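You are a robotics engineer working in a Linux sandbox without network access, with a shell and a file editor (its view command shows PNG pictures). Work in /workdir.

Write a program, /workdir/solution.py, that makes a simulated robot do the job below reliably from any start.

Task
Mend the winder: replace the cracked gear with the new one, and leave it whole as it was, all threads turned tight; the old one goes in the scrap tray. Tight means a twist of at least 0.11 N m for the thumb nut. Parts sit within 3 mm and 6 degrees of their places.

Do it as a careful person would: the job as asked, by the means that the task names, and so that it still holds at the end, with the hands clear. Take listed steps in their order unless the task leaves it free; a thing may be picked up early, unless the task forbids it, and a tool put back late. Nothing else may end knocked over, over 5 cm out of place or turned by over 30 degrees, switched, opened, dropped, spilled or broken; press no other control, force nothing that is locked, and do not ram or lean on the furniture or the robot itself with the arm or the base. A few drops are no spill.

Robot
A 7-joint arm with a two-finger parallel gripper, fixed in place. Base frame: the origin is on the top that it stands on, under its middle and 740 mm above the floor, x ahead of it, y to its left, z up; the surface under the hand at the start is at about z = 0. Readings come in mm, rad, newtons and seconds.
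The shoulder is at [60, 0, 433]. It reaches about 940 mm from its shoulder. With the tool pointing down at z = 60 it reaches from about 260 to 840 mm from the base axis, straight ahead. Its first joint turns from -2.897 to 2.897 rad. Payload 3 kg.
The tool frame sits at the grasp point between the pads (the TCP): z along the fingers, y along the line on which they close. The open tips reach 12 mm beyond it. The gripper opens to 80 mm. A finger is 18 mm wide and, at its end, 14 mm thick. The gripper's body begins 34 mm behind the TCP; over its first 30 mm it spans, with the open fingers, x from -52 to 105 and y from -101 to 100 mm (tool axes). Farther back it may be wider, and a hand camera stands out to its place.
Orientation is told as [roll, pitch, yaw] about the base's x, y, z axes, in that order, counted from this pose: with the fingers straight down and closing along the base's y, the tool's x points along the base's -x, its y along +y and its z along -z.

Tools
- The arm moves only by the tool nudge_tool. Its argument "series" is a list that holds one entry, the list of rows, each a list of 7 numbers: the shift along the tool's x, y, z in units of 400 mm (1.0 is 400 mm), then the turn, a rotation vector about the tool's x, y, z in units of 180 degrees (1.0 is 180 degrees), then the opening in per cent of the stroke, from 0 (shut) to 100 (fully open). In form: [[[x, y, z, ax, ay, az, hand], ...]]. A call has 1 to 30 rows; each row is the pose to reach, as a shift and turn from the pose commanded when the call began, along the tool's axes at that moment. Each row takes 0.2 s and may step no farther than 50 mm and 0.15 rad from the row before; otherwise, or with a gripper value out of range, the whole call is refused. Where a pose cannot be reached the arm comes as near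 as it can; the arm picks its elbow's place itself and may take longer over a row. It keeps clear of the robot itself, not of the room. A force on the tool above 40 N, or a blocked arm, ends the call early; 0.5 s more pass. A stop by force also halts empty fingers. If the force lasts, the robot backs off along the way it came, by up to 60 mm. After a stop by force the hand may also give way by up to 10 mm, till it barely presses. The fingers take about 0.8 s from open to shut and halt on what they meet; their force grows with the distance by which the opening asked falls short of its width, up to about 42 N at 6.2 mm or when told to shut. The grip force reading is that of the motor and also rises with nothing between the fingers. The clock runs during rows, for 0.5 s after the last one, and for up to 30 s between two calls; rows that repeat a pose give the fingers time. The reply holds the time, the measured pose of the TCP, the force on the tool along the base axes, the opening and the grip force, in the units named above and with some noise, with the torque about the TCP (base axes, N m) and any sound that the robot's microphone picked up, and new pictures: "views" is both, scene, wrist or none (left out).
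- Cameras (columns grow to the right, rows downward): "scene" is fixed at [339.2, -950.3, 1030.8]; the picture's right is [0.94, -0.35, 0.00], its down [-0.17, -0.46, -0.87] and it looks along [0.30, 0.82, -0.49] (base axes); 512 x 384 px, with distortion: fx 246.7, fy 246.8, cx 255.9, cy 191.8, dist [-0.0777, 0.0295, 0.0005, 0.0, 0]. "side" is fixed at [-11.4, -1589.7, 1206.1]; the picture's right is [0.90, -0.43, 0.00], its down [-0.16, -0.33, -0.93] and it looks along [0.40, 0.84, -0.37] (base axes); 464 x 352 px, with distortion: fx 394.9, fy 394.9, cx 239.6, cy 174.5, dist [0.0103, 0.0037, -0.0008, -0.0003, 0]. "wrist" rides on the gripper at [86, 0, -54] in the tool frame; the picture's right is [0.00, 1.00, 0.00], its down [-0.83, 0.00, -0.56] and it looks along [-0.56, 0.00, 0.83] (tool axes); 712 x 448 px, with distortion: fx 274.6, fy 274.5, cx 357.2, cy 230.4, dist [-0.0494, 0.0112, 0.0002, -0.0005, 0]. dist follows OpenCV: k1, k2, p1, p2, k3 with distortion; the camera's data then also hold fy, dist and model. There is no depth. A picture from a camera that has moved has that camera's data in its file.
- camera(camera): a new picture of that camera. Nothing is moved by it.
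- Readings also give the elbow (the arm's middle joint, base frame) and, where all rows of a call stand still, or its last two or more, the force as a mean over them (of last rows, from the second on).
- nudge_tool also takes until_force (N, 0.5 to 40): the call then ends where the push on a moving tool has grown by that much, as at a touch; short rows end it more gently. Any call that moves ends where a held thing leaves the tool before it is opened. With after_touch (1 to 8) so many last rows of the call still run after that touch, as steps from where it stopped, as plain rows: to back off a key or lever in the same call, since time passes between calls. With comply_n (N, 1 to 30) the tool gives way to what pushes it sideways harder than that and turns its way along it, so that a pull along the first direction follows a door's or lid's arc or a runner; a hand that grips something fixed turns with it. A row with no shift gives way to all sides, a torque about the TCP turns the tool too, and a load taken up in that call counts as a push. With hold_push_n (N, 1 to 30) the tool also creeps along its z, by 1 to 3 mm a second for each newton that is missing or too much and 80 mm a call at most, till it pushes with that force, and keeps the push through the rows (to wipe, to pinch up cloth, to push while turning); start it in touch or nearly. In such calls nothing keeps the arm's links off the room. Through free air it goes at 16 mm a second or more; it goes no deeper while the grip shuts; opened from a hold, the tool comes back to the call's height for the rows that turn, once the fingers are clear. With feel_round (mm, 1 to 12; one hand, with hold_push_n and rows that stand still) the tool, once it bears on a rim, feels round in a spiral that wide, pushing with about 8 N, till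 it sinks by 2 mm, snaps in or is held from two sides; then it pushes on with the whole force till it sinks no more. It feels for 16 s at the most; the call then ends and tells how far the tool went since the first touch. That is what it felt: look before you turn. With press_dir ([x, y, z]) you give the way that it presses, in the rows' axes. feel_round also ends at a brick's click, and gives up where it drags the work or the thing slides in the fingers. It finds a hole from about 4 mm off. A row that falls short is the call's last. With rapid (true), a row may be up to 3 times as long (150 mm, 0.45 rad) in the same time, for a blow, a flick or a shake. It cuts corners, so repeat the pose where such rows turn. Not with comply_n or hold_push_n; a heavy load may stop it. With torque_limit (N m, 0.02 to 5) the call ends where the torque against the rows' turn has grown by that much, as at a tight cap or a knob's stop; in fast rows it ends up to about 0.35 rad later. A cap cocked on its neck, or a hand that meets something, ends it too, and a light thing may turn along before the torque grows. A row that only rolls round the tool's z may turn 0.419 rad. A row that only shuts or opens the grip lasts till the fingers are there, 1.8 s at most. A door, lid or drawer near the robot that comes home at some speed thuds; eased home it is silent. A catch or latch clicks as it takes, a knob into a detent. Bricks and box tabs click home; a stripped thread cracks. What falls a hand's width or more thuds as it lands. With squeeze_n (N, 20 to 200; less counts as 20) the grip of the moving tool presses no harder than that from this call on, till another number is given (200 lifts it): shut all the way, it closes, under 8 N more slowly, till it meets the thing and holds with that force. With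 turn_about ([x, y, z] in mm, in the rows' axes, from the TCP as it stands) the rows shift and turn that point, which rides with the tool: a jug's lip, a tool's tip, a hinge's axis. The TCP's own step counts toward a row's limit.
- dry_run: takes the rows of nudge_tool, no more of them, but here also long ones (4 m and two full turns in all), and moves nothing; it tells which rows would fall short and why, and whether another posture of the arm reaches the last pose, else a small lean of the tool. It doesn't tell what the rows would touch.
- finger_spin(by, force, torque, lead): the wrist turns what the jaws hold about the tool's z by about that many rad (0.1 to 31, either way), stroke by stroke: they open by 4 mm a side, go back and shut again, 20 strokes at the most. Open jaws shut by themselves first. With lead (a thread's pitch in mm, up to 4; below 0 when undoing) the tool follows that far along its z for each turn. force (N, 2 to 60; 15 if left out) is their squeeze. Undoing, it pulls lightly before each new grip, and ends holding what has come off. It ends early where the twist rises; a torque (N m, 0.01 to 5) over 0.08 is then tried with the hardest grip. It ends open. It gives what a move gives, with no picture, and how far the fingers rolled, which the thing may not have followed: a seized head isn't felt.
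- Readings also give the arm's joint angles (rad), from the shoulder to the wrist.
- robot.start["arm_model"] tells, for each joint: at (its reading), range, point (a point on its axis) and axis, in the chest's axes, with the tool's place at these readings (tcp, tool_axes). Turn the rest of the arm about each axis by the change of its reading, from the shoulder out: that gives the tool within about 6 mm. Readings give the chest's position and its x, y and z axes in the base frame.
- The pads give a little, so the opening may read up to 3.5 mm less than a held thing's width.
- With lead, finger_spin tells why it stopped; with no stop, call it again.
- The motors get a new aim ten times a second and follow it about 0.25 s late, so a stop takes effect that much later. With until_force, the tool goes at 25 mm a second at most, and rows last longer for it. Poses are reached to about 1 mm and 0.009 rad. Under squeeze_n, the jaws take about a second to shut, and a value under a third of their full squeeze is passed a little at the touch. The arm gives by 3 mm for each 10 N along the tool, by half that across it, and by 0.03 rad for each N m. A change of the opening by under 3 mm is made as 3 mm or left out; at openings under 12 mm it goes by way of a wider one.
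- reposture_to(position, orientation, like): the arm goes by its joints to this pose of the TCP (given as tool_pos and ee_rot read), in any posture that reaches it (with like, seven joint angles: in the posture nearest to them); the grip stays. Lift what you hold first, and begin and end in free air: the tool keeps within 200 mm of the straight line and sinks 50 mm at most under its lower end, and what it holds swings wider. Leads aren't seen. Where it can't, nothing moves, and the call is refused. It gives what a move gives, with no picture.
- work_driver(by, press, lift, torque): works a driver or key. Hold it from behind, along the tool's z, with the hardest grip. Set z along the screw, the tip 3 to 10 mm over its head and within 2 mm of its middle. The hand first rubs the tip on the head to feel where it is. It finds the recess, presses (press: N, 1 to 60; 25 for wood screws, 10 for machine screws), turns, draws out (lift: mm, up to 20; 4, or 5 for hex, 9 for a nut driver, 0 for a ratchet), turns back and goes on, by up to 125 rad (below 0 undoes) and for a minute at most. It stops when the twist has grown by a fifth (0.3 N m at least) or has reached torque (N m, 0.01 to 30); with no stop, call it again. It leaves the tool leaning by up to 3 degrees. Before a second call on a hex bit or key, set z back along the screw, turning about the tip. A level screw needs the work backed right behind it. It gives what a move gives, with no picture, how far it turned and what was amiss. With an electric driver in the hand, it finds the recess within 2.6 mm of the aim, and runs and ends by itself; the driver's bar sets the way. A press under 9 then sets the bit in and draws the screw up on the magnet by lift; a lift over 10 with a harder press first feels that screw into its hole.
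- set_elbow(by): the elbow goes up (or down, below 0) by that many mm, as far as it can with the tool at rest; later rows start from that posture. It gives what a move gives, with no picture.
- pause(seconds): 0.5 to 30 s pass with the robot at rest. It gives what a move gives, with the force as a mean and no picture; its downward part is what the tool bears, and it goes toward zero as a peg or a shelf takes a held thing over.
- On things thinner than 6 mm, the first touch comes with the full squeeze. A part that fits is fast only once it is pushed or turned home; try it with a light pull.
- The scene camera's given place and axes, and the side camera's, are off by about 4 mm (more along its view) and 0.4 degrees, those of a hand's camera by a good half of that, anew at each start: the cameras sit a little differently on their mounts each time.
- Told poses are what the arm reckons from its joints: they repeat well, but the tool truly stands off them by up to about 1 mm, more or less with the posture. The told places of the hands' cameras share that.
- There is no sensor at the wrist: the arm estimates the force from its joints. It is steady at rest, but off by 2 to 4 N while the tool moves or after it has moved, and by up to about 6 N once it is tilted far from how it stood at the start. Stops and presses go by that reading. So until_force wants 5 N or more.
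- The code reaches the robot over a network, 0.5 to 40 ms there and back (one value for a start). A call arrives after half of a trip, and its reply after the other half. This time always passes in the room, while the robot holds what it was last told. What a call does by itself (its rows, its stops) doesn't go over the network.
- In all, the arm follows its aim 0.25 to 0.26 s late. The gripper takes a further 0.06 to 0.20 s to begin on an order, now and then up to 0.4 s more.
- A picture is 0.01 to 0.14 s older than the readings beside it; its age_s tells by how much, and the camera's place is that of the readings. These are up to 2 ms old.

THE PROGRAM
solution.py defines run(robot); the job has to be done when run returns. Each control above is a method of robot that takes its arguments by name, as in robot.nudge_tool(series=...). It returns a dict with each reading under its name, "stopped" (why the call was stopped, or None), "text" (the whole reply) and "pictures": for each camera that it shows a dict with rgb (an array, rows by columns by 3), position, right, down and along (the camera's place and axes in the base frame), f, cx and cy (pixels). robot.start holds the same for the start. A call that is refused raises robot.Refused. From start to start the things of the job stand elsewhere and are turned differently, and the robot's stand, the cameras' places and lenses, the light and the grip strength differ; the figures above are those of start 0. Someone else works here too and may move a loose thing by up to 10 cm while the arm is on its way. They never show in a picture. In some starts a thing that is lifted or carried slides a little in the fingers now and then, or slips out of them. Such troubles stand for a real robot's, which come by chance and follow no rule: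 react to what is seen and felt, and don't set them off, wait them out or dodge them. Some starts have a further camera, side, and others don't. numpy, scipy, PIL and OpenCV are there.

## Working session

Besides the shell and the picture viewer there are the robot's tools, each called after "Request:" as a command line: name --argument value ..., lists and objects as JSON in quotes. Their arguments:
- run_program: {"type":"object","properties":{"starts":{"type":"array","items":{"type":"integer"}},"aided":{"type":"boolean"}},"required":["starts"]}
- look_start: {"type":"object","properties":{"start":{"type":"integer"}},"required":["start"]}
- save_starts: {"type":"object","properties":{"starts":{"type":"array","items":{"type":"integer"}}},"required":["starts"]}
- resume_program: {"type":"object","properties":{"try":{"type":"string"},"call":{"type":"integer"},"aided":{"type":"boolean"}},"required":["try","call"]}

Start 0 reads:
time: 0.0
tool_pos: [460.7, 256.7, 342.3]
ee_rot: [0.001, 0.0, 0.003]
force: [0.0, 0.0, 0.0]
ft_torque: [0.0, 0.0, 0.0]
finger_gap: 79.9
grip_force: 0.1
joint angles: [0.522, -0.093, 0.047, 2.426, 0.005, 0.806, 0.562]
elbow: [104.1, 29.8, 755.0]
chest position: [-0.1, -0.1, 433.1]
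chest axes: [[1.0, 0.0, 0.0], [0.0, 1.0, 0.0], [0.0, 0.0, 1.0]]
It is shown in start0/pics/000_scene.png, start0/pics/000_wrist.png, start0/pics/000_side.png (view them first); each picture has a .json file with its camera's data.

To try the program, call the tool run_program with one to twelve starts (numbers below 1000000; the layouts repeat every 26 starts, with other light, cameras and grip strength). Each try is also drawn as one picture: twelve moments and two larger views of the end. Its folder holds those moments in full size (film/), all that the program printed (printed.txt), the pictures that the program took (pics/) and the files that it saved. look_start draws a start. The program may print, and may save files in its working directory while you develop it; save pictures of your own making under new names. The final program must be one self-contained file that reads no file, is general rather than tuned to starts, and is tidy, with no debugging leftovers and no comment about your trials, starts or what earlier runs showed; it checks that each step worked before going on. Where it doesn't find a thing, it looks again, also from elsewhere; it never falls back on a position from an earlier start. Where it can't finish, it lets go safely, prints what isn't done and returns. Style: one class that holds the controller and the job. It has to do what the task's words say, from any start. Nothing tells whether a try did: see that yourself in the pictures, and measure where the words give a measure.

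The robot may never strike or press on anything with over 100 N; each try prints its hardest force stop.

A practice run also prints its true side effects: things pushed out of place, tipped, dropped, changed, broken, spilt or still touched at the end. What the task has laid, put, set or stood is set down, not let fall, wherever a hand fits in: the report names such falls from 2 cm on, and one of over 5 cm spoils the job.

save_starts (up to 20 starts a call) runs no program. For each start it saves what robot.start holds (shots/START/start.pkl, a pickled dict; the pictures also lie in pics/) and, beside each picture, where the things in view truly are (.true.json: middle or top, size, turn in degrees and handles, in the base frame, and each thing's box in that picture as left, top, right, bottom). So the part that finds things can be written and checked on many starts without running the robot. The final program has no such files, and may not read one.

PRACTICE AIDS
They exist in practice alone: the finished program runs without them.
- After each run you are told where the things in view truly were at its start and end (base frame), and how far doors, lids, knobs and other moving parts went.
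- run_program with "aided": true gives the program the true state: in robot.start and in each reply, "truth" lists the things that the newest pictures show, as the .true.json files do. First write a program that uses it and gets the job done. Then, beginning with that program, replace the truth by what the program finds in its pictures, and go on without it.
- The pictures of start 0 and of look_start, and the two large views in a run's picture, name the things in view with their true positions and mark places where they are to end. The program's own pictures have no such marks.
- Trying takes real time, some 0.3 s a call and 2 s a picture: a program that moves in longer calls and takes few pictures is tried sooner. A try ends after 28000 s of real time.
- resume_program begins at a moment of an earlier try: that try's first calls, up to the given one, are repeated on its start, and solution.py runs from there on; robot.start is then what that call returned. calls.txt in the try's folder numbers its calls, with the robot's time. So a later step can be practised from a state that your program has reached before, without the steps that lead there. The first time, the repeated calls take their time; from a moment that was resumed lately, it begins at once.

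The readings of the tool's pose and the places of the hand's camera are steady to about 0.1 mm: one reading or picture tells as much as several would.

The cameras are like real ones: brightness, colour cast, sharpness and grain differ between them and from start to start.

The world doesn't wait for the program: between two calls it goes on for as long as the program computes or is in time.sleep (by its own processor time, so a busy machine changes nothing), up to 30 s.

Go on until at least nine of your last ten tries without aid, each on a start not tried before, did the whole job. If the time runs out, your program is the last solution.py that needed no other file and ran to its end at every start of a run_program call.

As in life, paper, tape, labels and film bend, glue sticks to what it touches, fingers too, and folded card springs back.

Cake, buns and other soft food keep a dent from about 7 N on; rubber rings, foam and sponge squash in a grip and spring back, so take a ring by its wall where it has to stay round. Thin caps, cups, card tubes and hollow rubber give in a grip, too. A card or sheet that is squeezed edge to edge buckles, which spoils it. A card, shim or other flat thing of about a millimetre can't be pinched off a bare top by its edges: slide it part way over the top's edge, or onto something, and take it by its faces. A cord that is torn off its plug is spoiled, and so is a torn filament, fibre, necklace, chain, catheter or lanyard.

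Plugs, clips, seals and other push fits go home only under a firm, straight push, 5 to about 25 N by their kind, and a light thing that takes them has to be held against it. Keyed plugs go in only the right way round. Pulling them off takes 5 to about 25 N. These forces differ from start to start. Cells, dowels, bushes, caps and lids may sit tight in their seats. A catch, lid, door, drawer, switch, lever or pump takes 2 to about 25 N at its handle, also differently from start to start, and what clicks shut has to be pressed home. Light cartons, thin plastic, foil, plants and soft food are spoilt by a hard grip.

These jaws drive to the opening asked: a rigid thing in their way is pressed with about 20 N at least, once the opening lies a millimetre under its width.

```bash
cd /workdir && ls -laR . | head -50 && cat start0/pics/*.json; nproc; free -g; python3 -V; pip list 2>/dev/null
```

```text
.:
total 16
drwxr-xr-x  4 agent agent 4096 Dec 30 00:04 .
drwxr-xr-x 22 root  root  4096 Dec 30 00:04 ..
drwxr-xr-x  2 agent agent 4096 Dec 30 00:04 pics
drwxr-xr-x  3 agent agent 4096 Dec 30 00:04 start0

./pics:
total 8
drwxr-xr-x 2 agent agent 4096 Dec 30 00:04 .
drwxr-xr-x 4 agent agent 4096 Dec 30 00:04 ..

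./start0:
total 12
drwxr-xr-x 3 agent agent 4096 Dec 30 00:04 .
drwxr-xr-x 4 agent agent 4096 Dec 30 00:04 ..
drwxr-xr-x 2 agent agent 4096 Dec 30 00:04 pics

./start0/pics:
total 1000
drwxr-xr-x 2 agent agent   4096 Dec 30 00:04 .
drwxr-xr-x 3 agent agent   4096 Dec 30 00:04 ..
-rw-r--r-- 1 agent agent    271 Jan  1  1970 000_scene.json
-rw-r--r-- 1 agent agent 345796 Jan  1  1970 000_scene.png
-rw-r--r-- 1 agent agent    276 Jan  1  1970 000_side.json
-rw-r--r-- 1 agent agent 238103 Jan  1  1970 000_side.png
-rw-r--r-- 1 agent agent    272 Jan  1  1970 000_wrist.json
-rw-r--r-- 1 agent agent 412099 Jan  1  1970 000_wrist.png
{"position": [339.2, -950.3, 1030.8], "right": [0.9377, -0.3475, 0.0], "down": [-0.1692, -0.4566, -0.8735], "along": [0.3035, 0.819, -0.4869], "f": 246.7, "cx": 255.9, "cy": 191.8, "fy": 246.8, "dist": [-0.0777, 0.0295, 0.0005, 0.0, 0], "model": "radial", "age_s": 0.117}{"position": [-11.4, -1589.7, 1206.1], "right": [0.9038, -0.428, 0.0], "down": [-0.1572, -0.3319, -0.9301], "along": [0.3981, 0.8406, -0.3673], "f": 394.9, "cx": 239.6, "cy": 174.5, "fy": 394.9, "dist": [0.0103, 0.0037, -0.0008, -0.0003, 0], "model": "radial", "age_s": 0.105}{"position": [375.6, 255.7, 398.1], "right": [-0.0016, 1.0, -0.0008], "down": [0.8272, 0.0017, 0.5619], "along": [0.5619, 0.0003, -0.8272], "f": 274.6, "cx": 357.2, "cy": 230.4, "fy": 274.5, "dist": [-0.0494, 0.0112, 0.0002, -0.0005, 0], "model": "radial", "age_s": 0.109}2
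               total        used        free      shared  buff/cache   available
Mem:               3           0           3           0           0           3
Swap:              0           0           0
Python 3.13.15
```

View /workdir/start0/pics/000_scene.png

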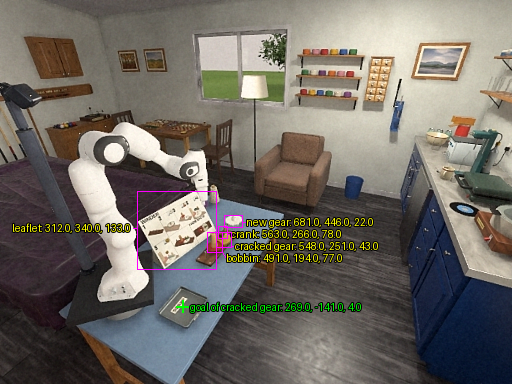

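View /workdir/start0/pics/000_wrist.png

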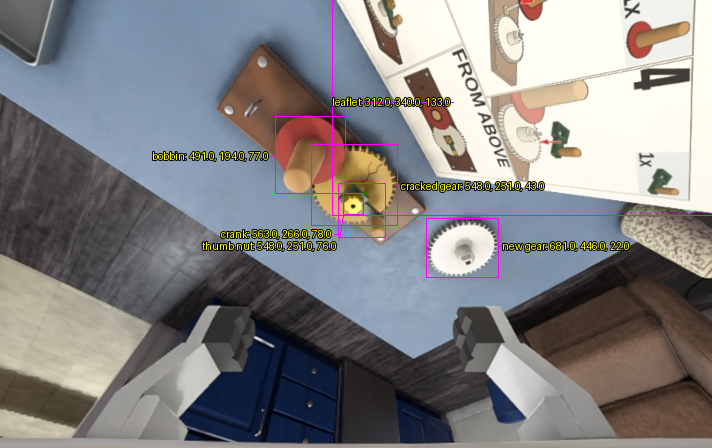

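View /workdir/start0/pics/000_side.png

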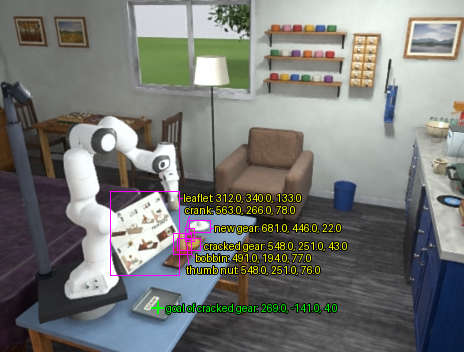

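Request:
save_starts --starts '[0,1,2,3,4,5,6,7,8,9,10,11,12,13,14,15,16,17,18,19]'

```text
shots/0: start.pkl, pics/000_scene.true.json, pics/000_wrist.true.json, pics/000_side.true.json
shots/1: start.pkl, pics/000_scene.true.json, pics/000_wrist.true.json, pics/000_side.true.json
shots/2: start.pkl, pics/000_scene.true.json, pics/000_wrist.true.json, pics/000_side.true.json
shots/3: start.pkl, pics/000_scene.true.json, pics/000_wrist.true.json, pics/000_side.true.json
shots/4: start.pkl, pics/000_scene.true.json, pics/000_wrist.true.json, pics/000_side.true.json
shots/5: start.pkl, pics/000_scene.true.json, pics/000_wrist.true.json, pics/000_side.true.json
shots/6: start.pkl, pics/000_scene.true.json, pics/000_wrist.true.json, pics/000_side.true.json
shots/7: start.pkl, pics/000_scene.true.json, pics/000_wrist.true.json, pics/000_side.true.json
shots/8: start.pkl, pics/000_scene.true.json, pics/000_wrist.true.json, pics/000_side.true.json
shots/9: start.pkl, pics/000_scene.true.json, pics/000_wrist.true.json, pics/000_side.true.json
shots/10: start.pkl, pics/000_scene.true.json, pics/000_wrist.true.json, pics/000_side.true.json
shots/11: start.pkl, pics/000_scene.true.json, pics/000_wrist.true.json, pics/000_side.true.json
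shots/12: start.pkl, pics/000_scene.true.json, pics/000_wrist.true.json, pics/000_side.true.json
shots/13: start.pkl, pics/000_scene.true.json, pics/000_wrist.true.json, pics/000_side.true.json
shots/14: start.pkl, pics/000_scene.true.json, pics/000_wrist.true.json, pics/000_side.true.json
shots/15: start.pkl, pics/000_scene.true.json, pics/000_wrist.true.json, pics/000_side.true.json
shots/16: start.pkl, pics/000_scene.true.json, pics/000_wrist.true.json, pics/000_side.true.json
shots/17: start.pkl, pics/000_scene.true.json, pics/000_wrist.true.json, pics/000_side.true.json
shots/18: start.pkl, pics/000_scene.true.json, pics/000_wrist.true.json, pics/000_side.true.json
shots/19: start.pkl, pics/000_scene.true.json, pics/000_wrist.true.json, pics/000_side.true.json
```

Request:
save_starts --starts '[20,21,22,23,24,25]'

```text
shots/20: start.pkl, pics/000_scene.true.json, pics/000_wrist.true.json, pics/000_side.true.json
shots/21: start.pkl, pics/000_scene.true.json, pics/000_wrist.true.json, pics/000_side.true.json
shots/22: start.pkl, pics/000_scene.true.json, pics/000_wrist.true.json, pics/000_side.true.json
shots/23: start.pkl, pics/000_scene.true.json, pics/000_wrist.true.json, pics/000_side.true.json
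shots/24: start.pkl, pics/000_scene.true.json, pics/000_wrist.true.json, pics/000_side.true.json
shots/25: start.pkl, pics/000_scene.true.json, pics/000_wrist.true.json, pics/000_side.true.json
```

```bash
cd /workdir && ls shots/0 shots/0/pics; cat shots/0/pics/000_wrist.true.json; echo; cat shots/0/pics/000_scene.true.json; echo; python3 -c "
import pickle
d=pickle.load(open('shots/0/start.pkl','rb'))
for k,v in d.items():
    if k=='pictures':
        for c,p in v.items():
            print(c,{a:(b if a!='rgb' else b.shape) for a,b in p.items()})
    else: print(k,v)
"; python3 -c "
import numpy, scipy, cv2, PIL; print(numpy.__version__, scipy.__version__, cv2.__version__, PIL.__version__)
import matplotlib"
```

```text
shots/0:
pics
start.pkl

shots/0/pics:
000_scene.json
000_scene.png
000_scene.true.json
000_side.json
000_side.png
000_side.true.json
000_wrist.json
000_wrist.png
000_wrist.true.json
{"time_s": 0.0, "things": [{"name": "new gear", "centre": [681.0, 446.0, 22.0], "size": [125.0, 125.0, 44.0], "yaw": -62.0, "tilt": 0, "foot_top_z": [0.0, 44.0], "handles": [[681.0, 446.0, 23.0]], "box": [426, 218, 498, 277]}, {"name": "bobbin", "centre": [491.0, 194.0, 77.0], "size": [92.0, 92.0, 112.0], "yaw": 45.0, "tilt": 0, "foot_top_z": [21.0, 133.0], "box": [275, 116, 345, 193]}, {"name": "crank", "centre": [563.0, 266.0, 78.0], "size": [70.0, 30.0, 46.0], "yaw": 45.0, "tilt": 4, "foot_top_z": [52.0, 103.0], "box": [338, 183, 385, 237]}, {"name": "thumb nut", "centre": [548.0, 251.0, 76.0], "size": [28.0, 28.0, 18.0], "yaw": 45.0, "tilt": 0, "foot_top_z": [67.0, 85.0], "box": [343, 193, 363, 214]}, {"name": "cracked gear", "centre": [548.0, 251.0, 43.0], "size": [125.0, 125.0, 44.0], "yaw": 45.0, "tilt": 0, "foot_top_z": [21.0, 65.0], "handles": [[548.0, 251.0, 44.0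]], "box": [311, 144, 397, 225]}, {"name": "scrap tray", "top": [269.0, -141.0, 4.0], "size": [160.0, 160.0], "yaw": 45.0}, {"name": "leaflet", "centre": [312.0, 340.0, 133.0], "size": [420.0, 193.0, 265.0], "yaw": 34.0, "tilt": 0, "foot_top_z": [0.0, 265.0], "box": [332, -7, 726, 215]}]}
{"time_s": 0.0, "things": [{"name": "new gear", "centre": [681.0, 446.0, 22.0], "size": [125.0, 125.0, 44.0], "yaw": -62.0, "tilt": 0, "foot_top_z": [0.0, 44.0], "handles": [[681.0, 446.0, 23.0]], "box": [224, 215, 242, 227]}, {"name": "bobbin", "centre": [491.0, 194.0, 77.0], "size": [92.0, 92.0, 112.0], "yaw": 45.0, "tilt": 0, "foot_top_z": [21.0, 133.0], "box": [207, 232, 222, 252]}, {"name": "crank", "centre": [563.0, 266.0, 78.0], "size": [70.0, 30.0, 46.0], "yaw": 45.0, "tilt": 4, "foot_top_z": [52.0, 103.0], "box": [218, 226, 227, 238]}, {"name": "thumb nut", "centre": [548.0, 251.0, 76.0], "size": [28.0, 28.0, 18.0], "yaw": 45.0, "tilt": 0, "foot_top_z": [67.0, 85.0]}, {"name": "cracked gear", "centre": [548.0, 251.0, 43.0], "size": [125.0, 125.0, 44.0], "yaw": 45.0, "tilt": 0, "foot_top_z": [21.0, 65.0], "handles": [[548.0, 251.0, 44.0]], "box": [216, 232, 231, 247]}, {"name": "scrap tray", "top": [269.0, -141.0, 4.0], "size": [160.0, 160.0], "yaw": 45.0}, {"name": "leaflet", "centre": [312.0, 340.0, 133.0], "size": [420.0, 193.0, 265.0], "yaw": 34.0, "tilt": 0, "foot_top_z": [0.0, 265.0], "box": [137, 191, 216, 269]}]}
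stopped None
text time: 0.0
tool_pos: [460.7, 256.7, 342.3]
ee_rot: [0.001, 0.0, 0.003]
force: [0.0, 0.0, 0.0]
ft_torque: [0.0, 0.0, 0.0]
finger_gap: 79.9
grip_force: 0.1
joint angles: [0.522, -0.093, 0.047, 2.426, 0.005, 0.806, 0.562]
elbow: [104.1, 29.8, 755.0]
chest position: [-0.1, -0.1, 433.1]
chest axes: [[1.0, 0.0, 0.0], [0.0, 1.0, 0.0], [0.0, 0.0, 1.0]]
time 0.0
tool_pos [460.7, 256.7, 342.3]
ee_rot [0.001, 0.0, 0.003]
force [0.0, 0.0, 0.0]
ft_torque [0.0, 0.0, 0.0]
finger_gap 79.9
grip_force 0.1
joint angles [0.522, -0.093, 0.047, 2.426, 0.005, 0.806, 0.562]
elbow [104.1, 29.8, 755.0]
chest position [-0.1, -0.1, 433.1]
chest axes [[1.0, 0.0, 0.0], [0.0, 1.0, 0.0], [0.0, 0.0, 1.0]]
scene {'position': array([ 339.2, -950.3, 1030.8]), 'right': array([ 0.9377, -0.3475,  0.    ]), 'down': array([-0.1692, -0.4566, -0.8735]), 'along': array([ 0.3035,  0.819 , -0.4869]), 'f': 246.7, 'cx': 255.9, 'cy': 191.8, 'fy': 246.8, 'dist': array([-0.0777,  0.0295,  0.0005,  0.    ,  0.    ]), 'model': 'radial', 'age_s': 0.117, 'rgb': (384, 512, 3)}
wrist {'position': array([375.6, 255.7, 398.1]), 'right': array([-1.6e-03,  1.0e+00, -8.0e-04]), 'down': array([0.8272, 0.0017, 0.5619]), 'along': array([ 5.619e-01,  3.000e-04, -8.272e-01]), 'f': 274.6, 'cx': 357.2, 'cy': 230.4, 'fy': 274.5, 'dist': array([-0.0494,  0.0112,  0.0002, -0.0005,  0.    ]), 'model': 'radial', 'age_s': 0.109, 'rgb': (448, 712, 3)}
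side {'position': array([  -11.4, -1589.7,  1206.1]), 'right': array([ 0.9038, -0.428 ,  0.    ]), 'down': array([-0.1572, -0.3319, -0.9301]), 'along': array([ 0.3981,  0.8406, -0.3673]), 'f': 394.9, 'cx': 239.6, 'cy': 174.5, 'fy': 394.9, 'dist': array([ 0.0103,  0.0037, -0.0008, -0.0003,  0.    ]), 'model': 'radial', 'age_s': 0.105, 'rgb': (352, 464, 3)}
arm_model {'at': [0.52168, -0.0918, 0.04765, 2.42636, 0.00559, 0.80634, 0.56235], 'range': [[-2.86234, 2.86234], [-1.72788, 1.72788], [-2.86234, 2.86234], [0.10472, 3.03687], [-2.86234, 2.86234], [-0.57596, 3.12414], [-3.64774, 2.07694]], 'point': [[60.0, 0.0, 0.0], [60.0, 0.0, 0.0], [34.9, -14.4, 314.7], [104.1, 29.9, 322.3], [386.2, 209.3, 116.2], [386.2, 209.3, 116.2], [460.6, 256.5, 9.3]], 'axis': [[0.0, 0.0, 1.0], [-0.4984, 0.867, 0.0], [-0.0795, -0.0457, 0.9958], [-0.5389, 0.8423, -0.0044], [0.61, 0.3867, -0.6917], [-0.5357, 0.8444, -0.0004], [0.0008, 0.0001, -1.0]], 'slides': [False, False, False, False, False, False, False], 'tcp': [460.7, 256.5, -90.7], 'tool_axes': [[-1.0, -0.003, -0.0008], [-0.003, 1.0, 0.0], [0.0008, 0.0001, -1.0]]}
2.3.5 1.16.1 4.12.0 12.3.0Traceback (most recent call last):
  File "<string>", line 3, in <module>
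    import matplotlib
ModuleNotFoundError: No module named 'matplotlib'
```

```bash
cd /workdir && mkdir -p dev && cat > dev/summ.py <<'E'
import json,pickle,glob
import numpy as np
for s in range(26):
    d=pickle.load(open(f'shots/{s}/start.pkl','rb'))
    th={}
    for c in ['scene','side','wrist']:
        try:
            for t in json.load(open(f'shots/{s}/pics/000_{c}.true.json'))['things']:
                th[t['name']]=t
        except FileNotFoundError: pass
    print(s,d['tool_pos'],d['ee_rot'],list(d['pictures']),d['pictures']['wrist']['rgb'].shape,d['pictures']['wrist']['f'])
    for n,t in th.items():
        print('    ',n,t.get('centre',t.get('top')),t['size'],t['yaw'],t.get('tilt'),t.get('foot_top_z'))
E
python3 dev/summ.py
```

```text
0 [460.7, 256.7, 342.3] [0.001, 0.0, 0.003] ['scene', 'wrist', 'side'] (448, 712, 3) 274.6
     new gear [681.0, 446.0, 22.0] [125.0, 125.0, 44.0] -62.0 0 [0.0, 44.0]
     bobbin [491.0, 194.0, 77.0] [92.0, 92.0, 112.0] 45.0 0 [21.0, 133.0]
     crank [563.0, 266.0, 78.0] [70.0, 30.0, 46.0] 45.0 4 [52.0, 103.0]
     thumb nut [548.0, 251.0, 76.0] [28.0, 28.0, 18.0] 45.0 0 [67.0, 85.0]
     cracked gear [548.0, 251.0, 43.0] [125.0, 125.0, 44.0] 45.0 0 [21.0, 65.0]
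     scrap tray [269.0, -141.0, 4.0] [160.0, 160.0] 45.0 None None
     leaflet [312.0, 340.0, 133.0] [420.0, 193.0, 265.0] 34.0 0 [0.0, 265.0]
1 [479.6, -71.7, 336.6] [0.0, 0.0, 0.002] ['scene', 'wrist', 'side'] (448, 712, 3) 274.6
     new gear [828.0, -272.0, 22.0] [125.0, 125.0, 44.0] 103.0 0 [0.0, 44.0]
     bobbin [534.0, -160.0, 77.0] [92.0, 92.0, 112.0] 0.0 0 [21.0, 133.0]
     crank [637.0, -160.0, 78.0] [70.0, 30.0, 46.0] 0.0 4 [52.0, 103.0]
     thumb nut [615.0, -160.0, 76.0] [28.0, 28.0, 18.0] 0.0 0 [67.0, 85.0]
     cracked gear [615.0, -160.0, 43.0] [125.0, 125.0, 44.0] 0.0 0 [21.0, 65.0]
     scrap tray [140.0, -240.0, 4.0] [160.0, 160.0] 0.0 None None
     leaflet [409.0, 79.0, 133.0] [420.0, 193.0, 265.0] -1.0 0 [0.0, 265.0]
2 [273.8, -382.5, 359.9] [0.0, -0.002, -0.002] ['scene', 'wrist', 'side'] (448, 712, 3) 274.6
     new gear [865.0, -208.0, 22.0] [125.0, 125.0, 44.0] -8.0 0 [0.0, 44.0]
     bobbin [534.0, -260.0, 77.0] [92.0, 92.0, 112.0] 0.0 0 [21.0, 133.0]
     crank [637.0, -260.0, 78.0] [70.0, 30.0, 46.0] 0.0 4 [52.0, 103.0]
     thumb nut [615.0, -260.0, 76.0] [28.0, 28.0, 18.0] 0.0 0 [67.0, 85.0]
     cracked gear [615.0, -260.0, 43.0] [125.0, 125.0, 44.0] 0.0 0 [21.0, 65.0]
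     scrap tray [140.0, -340.0, 11.0] [170.0, 170.0, 22.0] 0.0 0 [0.0, 22.0]
3 [425.1, 152.8, 278.8] [0.0, 0.0, 0.0] ['scene', 'wrist', 'side'] (448, 712, 3) 274.6
     new gear [686.0, 351.0, 22.0] [125.0, 125.0, 44.0] -174.0 0 [0.0, 44.0]
     bobbin [420.0, 194.0, 77.0] [92.0, 92.0, 112.0] 45.0 0 [21.0, 133.0]
     crank [493.0, 266.0, 78.0] [70.0, 30.0, 46.0] 45.0 4 [52.0, 103.0]
     thumb nut [477.0, 251.0, 76.0] [28.0, 28.0, 18.0] 45.0 0 [67.0, 85.0]
     cracked gear [477.0, 251.0, 43.0] [125.0, 125.0, 44.0] 45.0 0 [21.0, 65.0]
     scrap tray [198.0, -141.0, 4.0] [160.0, 160.0] 45.0 None None
     leaflet [291.0, 399.0, 133.0] [420.0, 193.0, 265.0] 41.0 0 [0.0, 265.0]
4 [470.4, -117.5, 311.1] [0.0, 0.002, 0.0] ['scene', 'wrist', 'side'] (448, 712, 3) 274.6
     new gear [654.0, 581.0, 22.0] [125.0, 125.0, 44.0] 20.0 0 [0.0, 44.0]
     bobbin [491.0, 264.0, 77.0] [92.0, 92.0, 112.0] 45.0 0 [21.0, 133.0]
     crank [563.0, 337.0, 78.0] [70.0, 30.0, 46.0] 45.0 4 [52.0, 103.0]
     thumb nut [548.0, 322.0, 76.0] [28.0, 28.0, 18.0] 45.0 0 [67.0, 85.0]
     cracked gear [548.0, 322.0, 43.0] [125.0, 125.0, 44.0] 45.0 0 [21.0, 65.0]
     scrap tray [269.0, -71.0, 11.0] [170.0, 170.0, 22.0] 45.0 0 [0.0, 22.0]
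5 [474.9, 99.2, 308.0] [0.0, 0.0, 0.0] ['scene', 'wrist', 'side'] (448, 712, 3) 274.6
     new gear [856.0, -275.0, 22.0] [125.0, 125.0, 44.0] 139.0 0 [0.0, 44.0]
     bobbin [534.0, -160.0, 77.0] [92.0, 92.0, 112.0] 0.0 0 [21.0, 133.0]
     crank [637.0, -160.0, 78.0] [70.0, 30.0, 46.0] 0.0 4 [52.0, 103.0]
     thumb nut [615.0, -160.0, 76.0] [28.0, 28.0, 18.0] 0.0 0 [67.0, 85.0]
     cracked gear [615.0, -160.0, 43.0] [125.0, 125.0, 44.0] 0.0 0 [21.0, 65.0]
     scrap tray [140.0, -240.0, 4.0] [160.0, 160.0] 0.0 None None
     leaflet [420.0, 44.0, 133.0] [420.0, 193.0, 265.0] 0.0 0 [0.0, 265.0]
6 [349.2, -351.9, 316.0] [0.002, 0.002, 0.004] ['scene', 'wrist', 'side'] (448, 712, 3) 274.6
     new gear [809.0, -286.0, 22.0] [125.0, 125.0, 44.0] -114.0 0 [0.0, 44.0]
     bobbin [484.0, -210.0, 77.0] [92.0, 92.0, 112.0] 0.0 0 [21.0, 133.0]
     crank [587.0, -210.0, 78.0] [70.0, 30.0, 46.0] 0.0 4 [52.0, 103.0]
     thumb nut [565.0, -210.0, 76.0] [28.0, 28.0, 18.0] 0.0 0 [67.0, 85.0]
     cracked gear [565.0, -210.0, 43.0] [125.0, 125.0, 44.0] 0.0 0 [21.0, 65.0]
     scrap tray [90.0, -290.0, 11.0] [170.0, 170.0, 22.0] 0.0 0 [0.0, 22.0]
7 [447.0, -189.2, 340.7] [0.0, 0.0, 0.0] ['scene', 'wrist', 'side'] (448, 712, 3) 274.6
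     new gear [828.0, -373.0, 22.0] [125.0, 125.0, 44.0] 154.0 0 [0.0, 44.0]
     bobbin [534.0, -260.0, 77.0] [92.0, 92.0, 112.0] 0.0 0 [21.0, 133.0]
     crank [637.0, -260.0, 78.0] [70.0, 30.0, 46.0] 0.0 4 [52.0, 103.0]
     thumb nut [615.0, -260.0, 76.0] [28.0, 28.0, 18.0] 0.0 0 [67.0, 85.0]
     cracked gear [615.0, -260.0, 43.0] [125.0, 125.0, 44.0] 0.0 0 [21.0, 65.0]
     scrap tray [140.0, -340.0, 4.0] [160.0, 160.0] 0.0 None None
     leaflet [424.0, -38.0, 133.0] [420.0, 193.0, 265.0] -5.0 0 [0.0, 265.0]
8 [262.7, 323.8, 298.1] [0.0, 0.0, 0.0] ['scene', 'wrist', 'side'] (448, 712, 3) 274.6
     new gear [170.0, -174.0, 22.0] [125.0, 125.0, 44.0] 160.0 0 [0.0, 44.0]
     bobbin [358.0, 160.0, 77.0] [92.0, 92.0, 112.0] -135.0 0 [21.0, 133.0]
     crank [285.0, 87.0, 78.0] [70.0, 30.0, 46.0] -135.0 4 [52.0, 103.0]
     thumb nut [300.0, 103.0, 76.0] [28.0, 28.0, 18.0] -135.0 0 [67.0, 85.0]
     cracked gear [300.0, 103.0, 43.0] [125.0, 125.0, 44.0] -135.0 0 [21.0, 65.0]
     scrap tray [580.0, 495.0, 4.0] [160.0, 160.0] -135.0 None None
9 [484.4, -29.2, 347.4] [0.0, 0.0, 0.0] ['scene', 'wrist', 'side'] (448, 712, 3) 274.6
     new gear [745.0, 391.0, 22.0] [125.0, 125.0, 44.0] 45.0 0 [0.0, 44.0]
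     bobbin [420.0, 123.0, 77.0] [92.0, 92.0, 112.0] 45.0 0 [21.0, 133.0]
     crank [493.0, 196.0, 78.0] [70.0, 30.0, 46.0] 45.0 4 [52.0, 103.0]
     thumb nut [477.0, 180.0, 76.0] [28.0, 28.0, 18.0] 45.0 0 [67.0, 85.0]
     cracked gear [477.0, 180.0, 43.0] [125.0, 125.0, 44.0] 45.0 0 [21.0, 65.0]
     scrap tray [198.0, -212.0, 4.0] [160.0, 160.0] 45.0 None None
10 [179.1, -440.0, 380.7] [0.002, 0.0, 0.002] ['scene', 'wrist', 'side'] (448, 712, 3) 274.6
     new gear [776.0, -344.0, 22.0] [125.0, 125.0, 44.0] -44.0 0 [0.0, 44.0]
     bobbin [434.0, -260.0, 77.0] [92.0, 92.0, 112.0] 0.0 0 [21.0, 133.0]
     crank [537.0, -260.0, 78.0] [70.0, 30.0, 46.0] 0.0 4 [52.0, 103.0]
     thumb nut [515.0, -260.0, 76.0] [28.0, 28.0, 18.0] 0.0 0 [67.0, 85.0]
     cracked gear [515.0, -260.0, 43.0] [125.0, 125.0, 44.0] 0.0 0 [21.0, 65.0]
     scrap tray [40.0, -340.0, 11.0] [170.0, 170.0, 22.0] 0.0 0 [0.0, 22.0]
11 [394.4, 171.5, 383.5] [0.0, 0.0, 0.002] ['scene', 'wrist', 'side'] (448, 712, 3) 274.6
     new gear [236.0, -133.0, 22.0] [125.0, 125.0, 44.0] -56.0 0 [0.0, 44.0]
     bobbin [358.0, 160.0, 77.0] [92.0, 92.0, 112.0] -135.0 0 [21.0, 133.0]
     crank [285.0, 87.0, 78.0] [70.0, 30.0, 46.0] -135.0 4 [52.0, 103.0]
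     thumb nut [300.0, 103.0, 76.0] [28.0, 28.0, 18.0] -135.0 0 [67.0, 85.0]
     cracked gear [300.0, 103.0, 43.0] [125.0, 125.0, 44.0] -135.0 0 [21.0, 65.0]
     scrap tray [580.0, 495.0, 4.0] [160.0, 160.0] -135.0 None None
     leaflet [659.0, 73.0, 133.0] [420.0, 193.0, 265.0] -123.0 0 [0.0, 265.0]
12 [550.4, -75.3, 280.6] [0.0, 0.0, 0.0] ['scene', 'wrist', 'side'] (448, 712, 3) 274.6
     new gear [836.0, -276.0, 22.0] [125.0, 125.0, 44.0] -80.0 0 [0.0, 44.0]
     bobbin [534.0, -160.0, 77.0] [92.0, 92.0, 112.0] 0.0 0 [21.0, 133.0]
     crank [637.0, -160.0, 78.0] [70.0, 30.0, 46.0] 0.0 4 [52.0, 103.0]
     thumb nut [615.0, -160.0, 76.0] [28.0, 28.0, 18.0] 0.0 0 [67.0, 85.0]
     cracked gear [615.0, -160.0, 43.0] [125.0, 125.0, 44.0] 0.0 0 [21.0, 65.0]
     scrap tray [140.0, -240.0, 4.0] [160.0, 160.0] 0.0 None None
     leaflet [368.0, 86.0, 133.0] [420.0, 193.0, 265.0] 2.0 0 [0.0, 265.0]
13 [474.5, -99.7, 316.8] [0.0, 0.002, -0.002] ['scene', 'wrist', 'side'] (448, 712, 3) 274.6
     new gear [773.0, 285.0, 22.0] [125.0, 125.0, 44.0] -46.0 0 [0.0, 44.0]
     bobbin [455.0, 158.0, 77.0] [92.0, 92.0, 112.0] 45.0 0 [21.0, 133.0]
     crank [528.0, 231.0, 78.0] [70.0, 30.0, 46.0] 45.0 4 [52.0, 103.0]
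     thumb nut [513.0, 216.0, 76.0] [28.0, 28.0, 18.0] 45.0 0 [67.0, 85.0]
     cracked gear [513.0, 216.0, 43.0] [125.0, 125.0, 44.0] 45.0 0 [21.0, 65.0]
     scrap tray [233.0, -177.0, 11.0] [170.0, 170.0, 22.0] 45.0 0 [0.0, 22.0]
14 [484.8, -18.4, 308.0] [0.0, -0.002, 0.0] ['scene', 'wrist', 'side'] (448, 712, 3) 274.6
     new gear [826.0, -259.0, 22.0] [125.0, 125.0, 44.0] 43.0 0 [0.0, 44.0]
     bobbin [434.0, -260.0, 77.0] [92.0, 92.0, 112.0] 0.0 0 [21.0, 133.0]
     crank [537.0, -260.0, 78.0] [70.0, 30.0, 46.0] 0.0 4 [52.0, 103.0]
     thumb nut [515.0, -260.0, 76.0] [28.0, 28.0, 18.0] 0.0 0 [67.0, 85.0]
     cracked gear [515.0, -260.0, 43.0] [125.0, 125.0, 44.0] 0.0 0 [21.0, 65.0]
     scrap tray [40.0, -340.0, 4.0] [160.0, 160.0] 0.0 None None
     leaflet [402.0, -54.0, 133.0] [420.0, 193.0, 265.0] -1.0 0 [0.0, 265.0]
     weaving cone [810.0, 90.0, 75.0] [79.0, 79.0, 150.0] 0.0 0 [0.0, 150.0]
15 [420.0, -243.0, 341.2] [0.002, 0.0, 0.0] ['scene', 'wrist', 'side'] (448, 712, 3) 274.6
     new gear [831.0, -240.0, 22.0] [125.0, 125.0, 44.0] -81.0 0 [0.0, 44.0]
     bobbin [534.0, -160.0, 77.0] [92.0, 92.0, 112.0] 0.0 0 [21.0, 133.0]
     crank [637.0, -160.0, 78.0] [70.0, 30.0, 46.0] 0.0 4 [52.0, 103.0]
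     thumb nut [615.0, -160.0, 76.0] [28.0, 28.0, 18.0] 0.0 0 [67.0, 85.0]
     cracked gear [615.0, -160.0, 43.0] [125.0, 125.0, 44.0] 0.0 0 [21.0, 65.0]
     scrap tray [140.0, -240.0, 11.0] [170.0, 170.0, 22.0] 0.0 0 [0.0, 22.0]
     leaflet [409.0, 84.0, 133.0] [420.0, 193.0, 265.0] 7.0 0 [0.0, 265.0]
16 [393.8, -138.8, 383.6] [0.0, 0.0, 0.004] ['scene', 'wrist', 'side'] (448, 712, 3) 274.6
     new gear [827.0, -294.0, 22.0] [125.0, 125.0, 44.0] -86.0 0 [0.0, 44.0]
     bobbin [484.0, -260.0, 77.0] [92.0, 92.0, 112.0] 0.0 0 [21.0, 133.0]
     crank [587.0, -260.0, 78.0] [70.0, 30.0, 46.0] 0.0 4 [52.0, 103.0]
     thumb nut [565.0, -260.0, 76.0] [28.0, 28.0, 18.0] 0.0 0 [67.0, 85.0]
     cracked gear [565.0, -260.0, 43.0] [125.0, 125.0, 44.0] 0.0 0 [21.0, 65.0]
     scrap tray [90.0, -340.0, 4.0] [160.0, 160.0] 0.0 None None
     leaflet [510.0, 3.0, 133.0] [420.0, 193.0, 265.0] 1.0 0 [0.0, 265.0]
17 [104.1, 547.2, 285.6] [0.0, 0.0, 0.0] ['scene', 'wrist', 'side'] (448, 712, 3) 274.6
     new gear [308.0, 784.0, 22.0] [125.0, 125.0, 44.0] 113.0 0 [0.0, 44.0]
     bobbin [210.0, 484.0, 77.0] [92.0, 92.0, 112.0] 90.0 0 [21.0, 133.0]
     crank [210.0, 587.0, 78.0] [70.0, 30.0, 46.0] 90.0 4 [52.0, 103.0]
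     thumb nut [210.0, 565.0, 76.0] [28.0, 28.0, 18.0] 90.0 0 [67.0, 85.0]
     cracked gear [210.0, 565.0, 43.0] [125.0, 125.0, 44.0] 90.0 0 [21.0, 65.0]
     scrap tray [290.0, 90.0, 4.0] [160.0, 160.0] 90.0 None None
     leaflet [-49.0, 426.0, 133.0] [420.0, 193.0, 265.0] 106.0 0 [0.0, 265.0]
18 [414.5, -252.1, 339.5] [0.0, 0.0, 0.002] ['scene', 'wrist', 'side'] (448, 712, 3) 274.6
     new gear [852.0, -232.0, 22.0] [125.0, 125.0, 44.0] 106.0 0 [0.0, 44.0]
     bobbin [534.0, -160.0, 77.0] [92.0, 92.0, 112.0] 0.0 0 [21.0, 133.0]
     crank [637.0, -160.0, 78.0] [70.0, 30.0, 46.0] 0.0 4 [52.0, 103.0]
     thumb nut [615.0, -160.0, 76.0] [28.0, 28.0, 18.0] 0.0 0 [67.0, 85.0]
     cracked gear [615.0, -160.0, 43.0] [125.0, 125.0, 44.0] 0.0 0 [21.0, 65.0]
     scrap tray [140.0, -240.0, 11.0] [170.0, 170.0, 22.0] 0.0 0 [0.0, 22.0]
19 [535.6, 38.4, 312.6] [-0.002, 0.0, 0.0] ['scene', 'wrist', 'side'] (448, 712, 3) 274.6
     new gear [802.0, -201.0, 22.0] [125.0, 125.0, 44.0] 24.0 0 [0.0, 44.0]
     bobbin [484.0, -260.0, 77.0] [92.0, 92.0, 112.0] 0.0 0 [21.0, 133.0]
     crank [587.0, -260.0, 78.0] [70.0, 30.0, 46.0] 0.0 4 [52.0, 103.0]
     thumb nut [565.0, -260.0, 76.0] [28.0, 28.0, 18.0] 0.0 0 [67.0, 85.0]
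     cracked gear [565.0, -260.0, 43.0] [125.0, 125.0, 44.0] 0.0 0 [21.0, 65.0]
     scrap tray [90.0, -340.0, 4.0] [160.0, 160.0] 0.0 None None
     leaflet [482.0, -14.0, 133.0] [420.0, 193.0, 265.0] 2.0 0 [0.0, 265.0]
     weaving cone [860.0, 90.0, 75.0] [79.0, 79.0, 150.0] 0.0 0 [0.0, 150.0]
20 [13.1, 413.7, 342.4] [-0.002, 0.001, -0.002] ['scene', 'wrist', 'side'] (448, 712, 3) 274.6
     new gear [221.0, 752.0, 22.0] [125.0, 125.0, 44.0] -36.0 0 [0.0, 44.0]
     bobbin [210.0, 384.0, 77.0] [92.0, 92.0, 112.0] 90.0 0 [21.0, 133.0]
     crank [210.0, 486.0, 78.0] [70.0, 30.0, 46.0] 90.0 4 [52.0, 103.0]
     thumb nut [210.0, 465.0, 76.0] [28.0, 28.0, 18.0] 90.0 0 [67.0, 85.0]
     cracked gear [210.0, 465.0, 43.0] [125.0, 125.0, 44.0] 90.0 0 [21.0, 65.0]
     scrap tray [290.0, -10.0, 4.0] [160.0, 160.0] 90.0 None None
     leaflet [-30.0, 455.0, 133.0] [420.0, 193.0, 265.0] 75.0 0 [0.0, 265.0]
21 [457.5, 20.5, 380.4] [0.0, 0.0, 0.0] ['scene', 'wrist', 'side'] (448, 712, 3) 274.6
     new gear [847.0, -182.0, 22.0] [125.0, 125.0, 44.0] 164.0 0 [0.0, 44.0]
     bobbin [484.0, -160.0, 77.0] [92.0, 92.0, 112.0] 0.0 0 [21.0, 133.0]
     crank [587.0, -160.0, 78.0] [70.0, 30.0, 46.0] 0.0 4 [52.0, 103.0]
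     thumb nut [565.0, -160.0, 76.0] [28.0, 28.0, 18.0] 0.0 0 [67.0, 85.0]
     cracked gear [565.0, -160.0, 43.0] [125.0, 125.0, 44.0] 0.0 0 [21.0, 65.0]
     scrap tray [90.0, -240.0, 4.0] [160.0, 160.0] 0.0 None None
     leaflet [435.0, 79.0, 133.0] [420.0, 193.0, 265.0] 9.0 0 [0.0, 265.0]
22 [396.8, -325.4, 334.6] [0.0, 0.0, 0.0] ['scene', 'wrist', 'side'] (448, 712, 3) 274.6
     new gear [738.0, -199.0, 22.0] [125.0, 125.0, 44.0] 140.0 0 [0.0, 44.0]
     bobbin [434.0, -260.0, 77.0] [92.0, 92.0, 112.0] 0.0 0 [21.0, 133.0]
     crank [537.0, -260.0, 78.0] [70.0, 30.0, 46.0] 0.0 4 [52.0, 103.0]
     thumb nut [515.0, -260.0, 76.0] [28.0, 28.0, 18.0] 0.0 0 [67.0, 85.0]
     cracked gear [515.0, -260.0, 43.0] [125.0, 125.0, 44.0] 0.0 0 [21.0, 65.0]
     scrap tray [40.0, -340.0, 4.0] [160.0, 160.0] 0.0 None None
23 [209.1, -373.7, 340.3] [0.0, 0.0, 0.0] ['scene', 'wrist', 'side'] (448, 712, 3) 274.6
     new gear [811.0, -380.0, 22.0] [125.0, 125.0, 44.0] 64.0 0 [0.0, 44.0]
     bobbin [534.0, -260.0, 77.0] [92.0, 92.0, 112.0] 0.0 0 [21.0, 133.0]
     crank [637.0, -260.0, 78.0] [70.0, 30.0, 46.0] 0.0 4 [52.0, 103.0]
     thumb nut [615.0, -260.0, 76.0] [28.0, 28.0, 18.0] 0.0 0 [67.0, 85.0]
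     cracked gear [615.0, -260.0, 43.0] [125.0, 125.0, 44.0] 0.0 0 [21.0, 65.0]
     scrap tray [140.0, -340.0, 11.0] [170.0, 170.0, 22.0] 0.0 0 [0.0, 22.0]
24 [425.7, 143.2, 281.8] [0.0, 0.0, 0.0] ['scene', 'wrist', 'side'] (448, 712, 3) 274.6
     new gear [776.0, 327.0, 22.0] [125.0, 125.0, 44.0] 82.0 0 [0.0, 44.0]
     bobbin [491.0, 194.0, 77.0] [92.0, 92.0, 112.0] 45.0 0 [21.0, 133.0]
     crank [563.0, 266.0, 78.0] [70.0, 30.0, 46.0] 45.0 4 [52.0, 103.0]
     thumb nut [548.0, 251.0, 76.0] [28.0, 28.0, 18.0] 45.0 0 [67.0, 85.0]
     cracked gear [548.0, 251.0, 43.0] [125.0, 125.0, 44.0] 45.0 0 [21.0, 65.0]
     scrap tray [269.0, -141.0, 11.0] [170.0, 170.0, 22.0] 45.0 0 [0.0, 22.0]
     leaflet [299.0, 366.0, 133.0] [420.0, 193.0, 265.0] 48.0 0 [0.0, 265.0]
25 [159.8, 475.2, 324.6] [0.0, 0.0, 0.0] ['scene', 'wrist', 'side'] (448, 712, 3) 274.6
     new gear [333.0, 738.0, 22.0] [125.0, 125.0, 44.0] -89.0 0 [0.0, 44.0]
     bobbin [210.0, 434.0, 77.0] [92.0, 92.0, 112.0] 90.0 0 [21.0, 133.0]
     crank [210.0, 537.0, 78.0] [70.0, 30.0, 46.0] 90.0 4 [52.0, 103.0]
     thumb nut [210.0, 515.0, 76.0] [28.0, 28.0, 18.0] 90.0 0 [67.0, 85.0]
     cracked gear [210.0, 515.0, 43.0] [125.0, 125.0, 44.0] 90.0 0 [21.0, 65.0]
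     scrap tray [290.0, 40.0, 4.0] [160.0, 160.0] 90.0 None None
     leaflet [-71.0, 430.0, 133.0] [420.0, 193.0, 265.0] 93.0 0 [0.0, 265.0]
```

```bash
cd /workdir && python3 -c "
from PIL import Image
import pickle
for part in range(3):
    W=Image.new('RGB',(712*3,448*3))
    for i in range(9):
        s=part*9+i
        if s>25: break
        d=pickle.load(open(f'shots/{s}/start.pkl','rb'))
        W.paste(Image.fromarray(d['pictures']['wrist']['rgb']),((i%3)*712,(i//3)*448))
    W.save(f'dev/w{part}.png')
"
```

```text
(no output)
```

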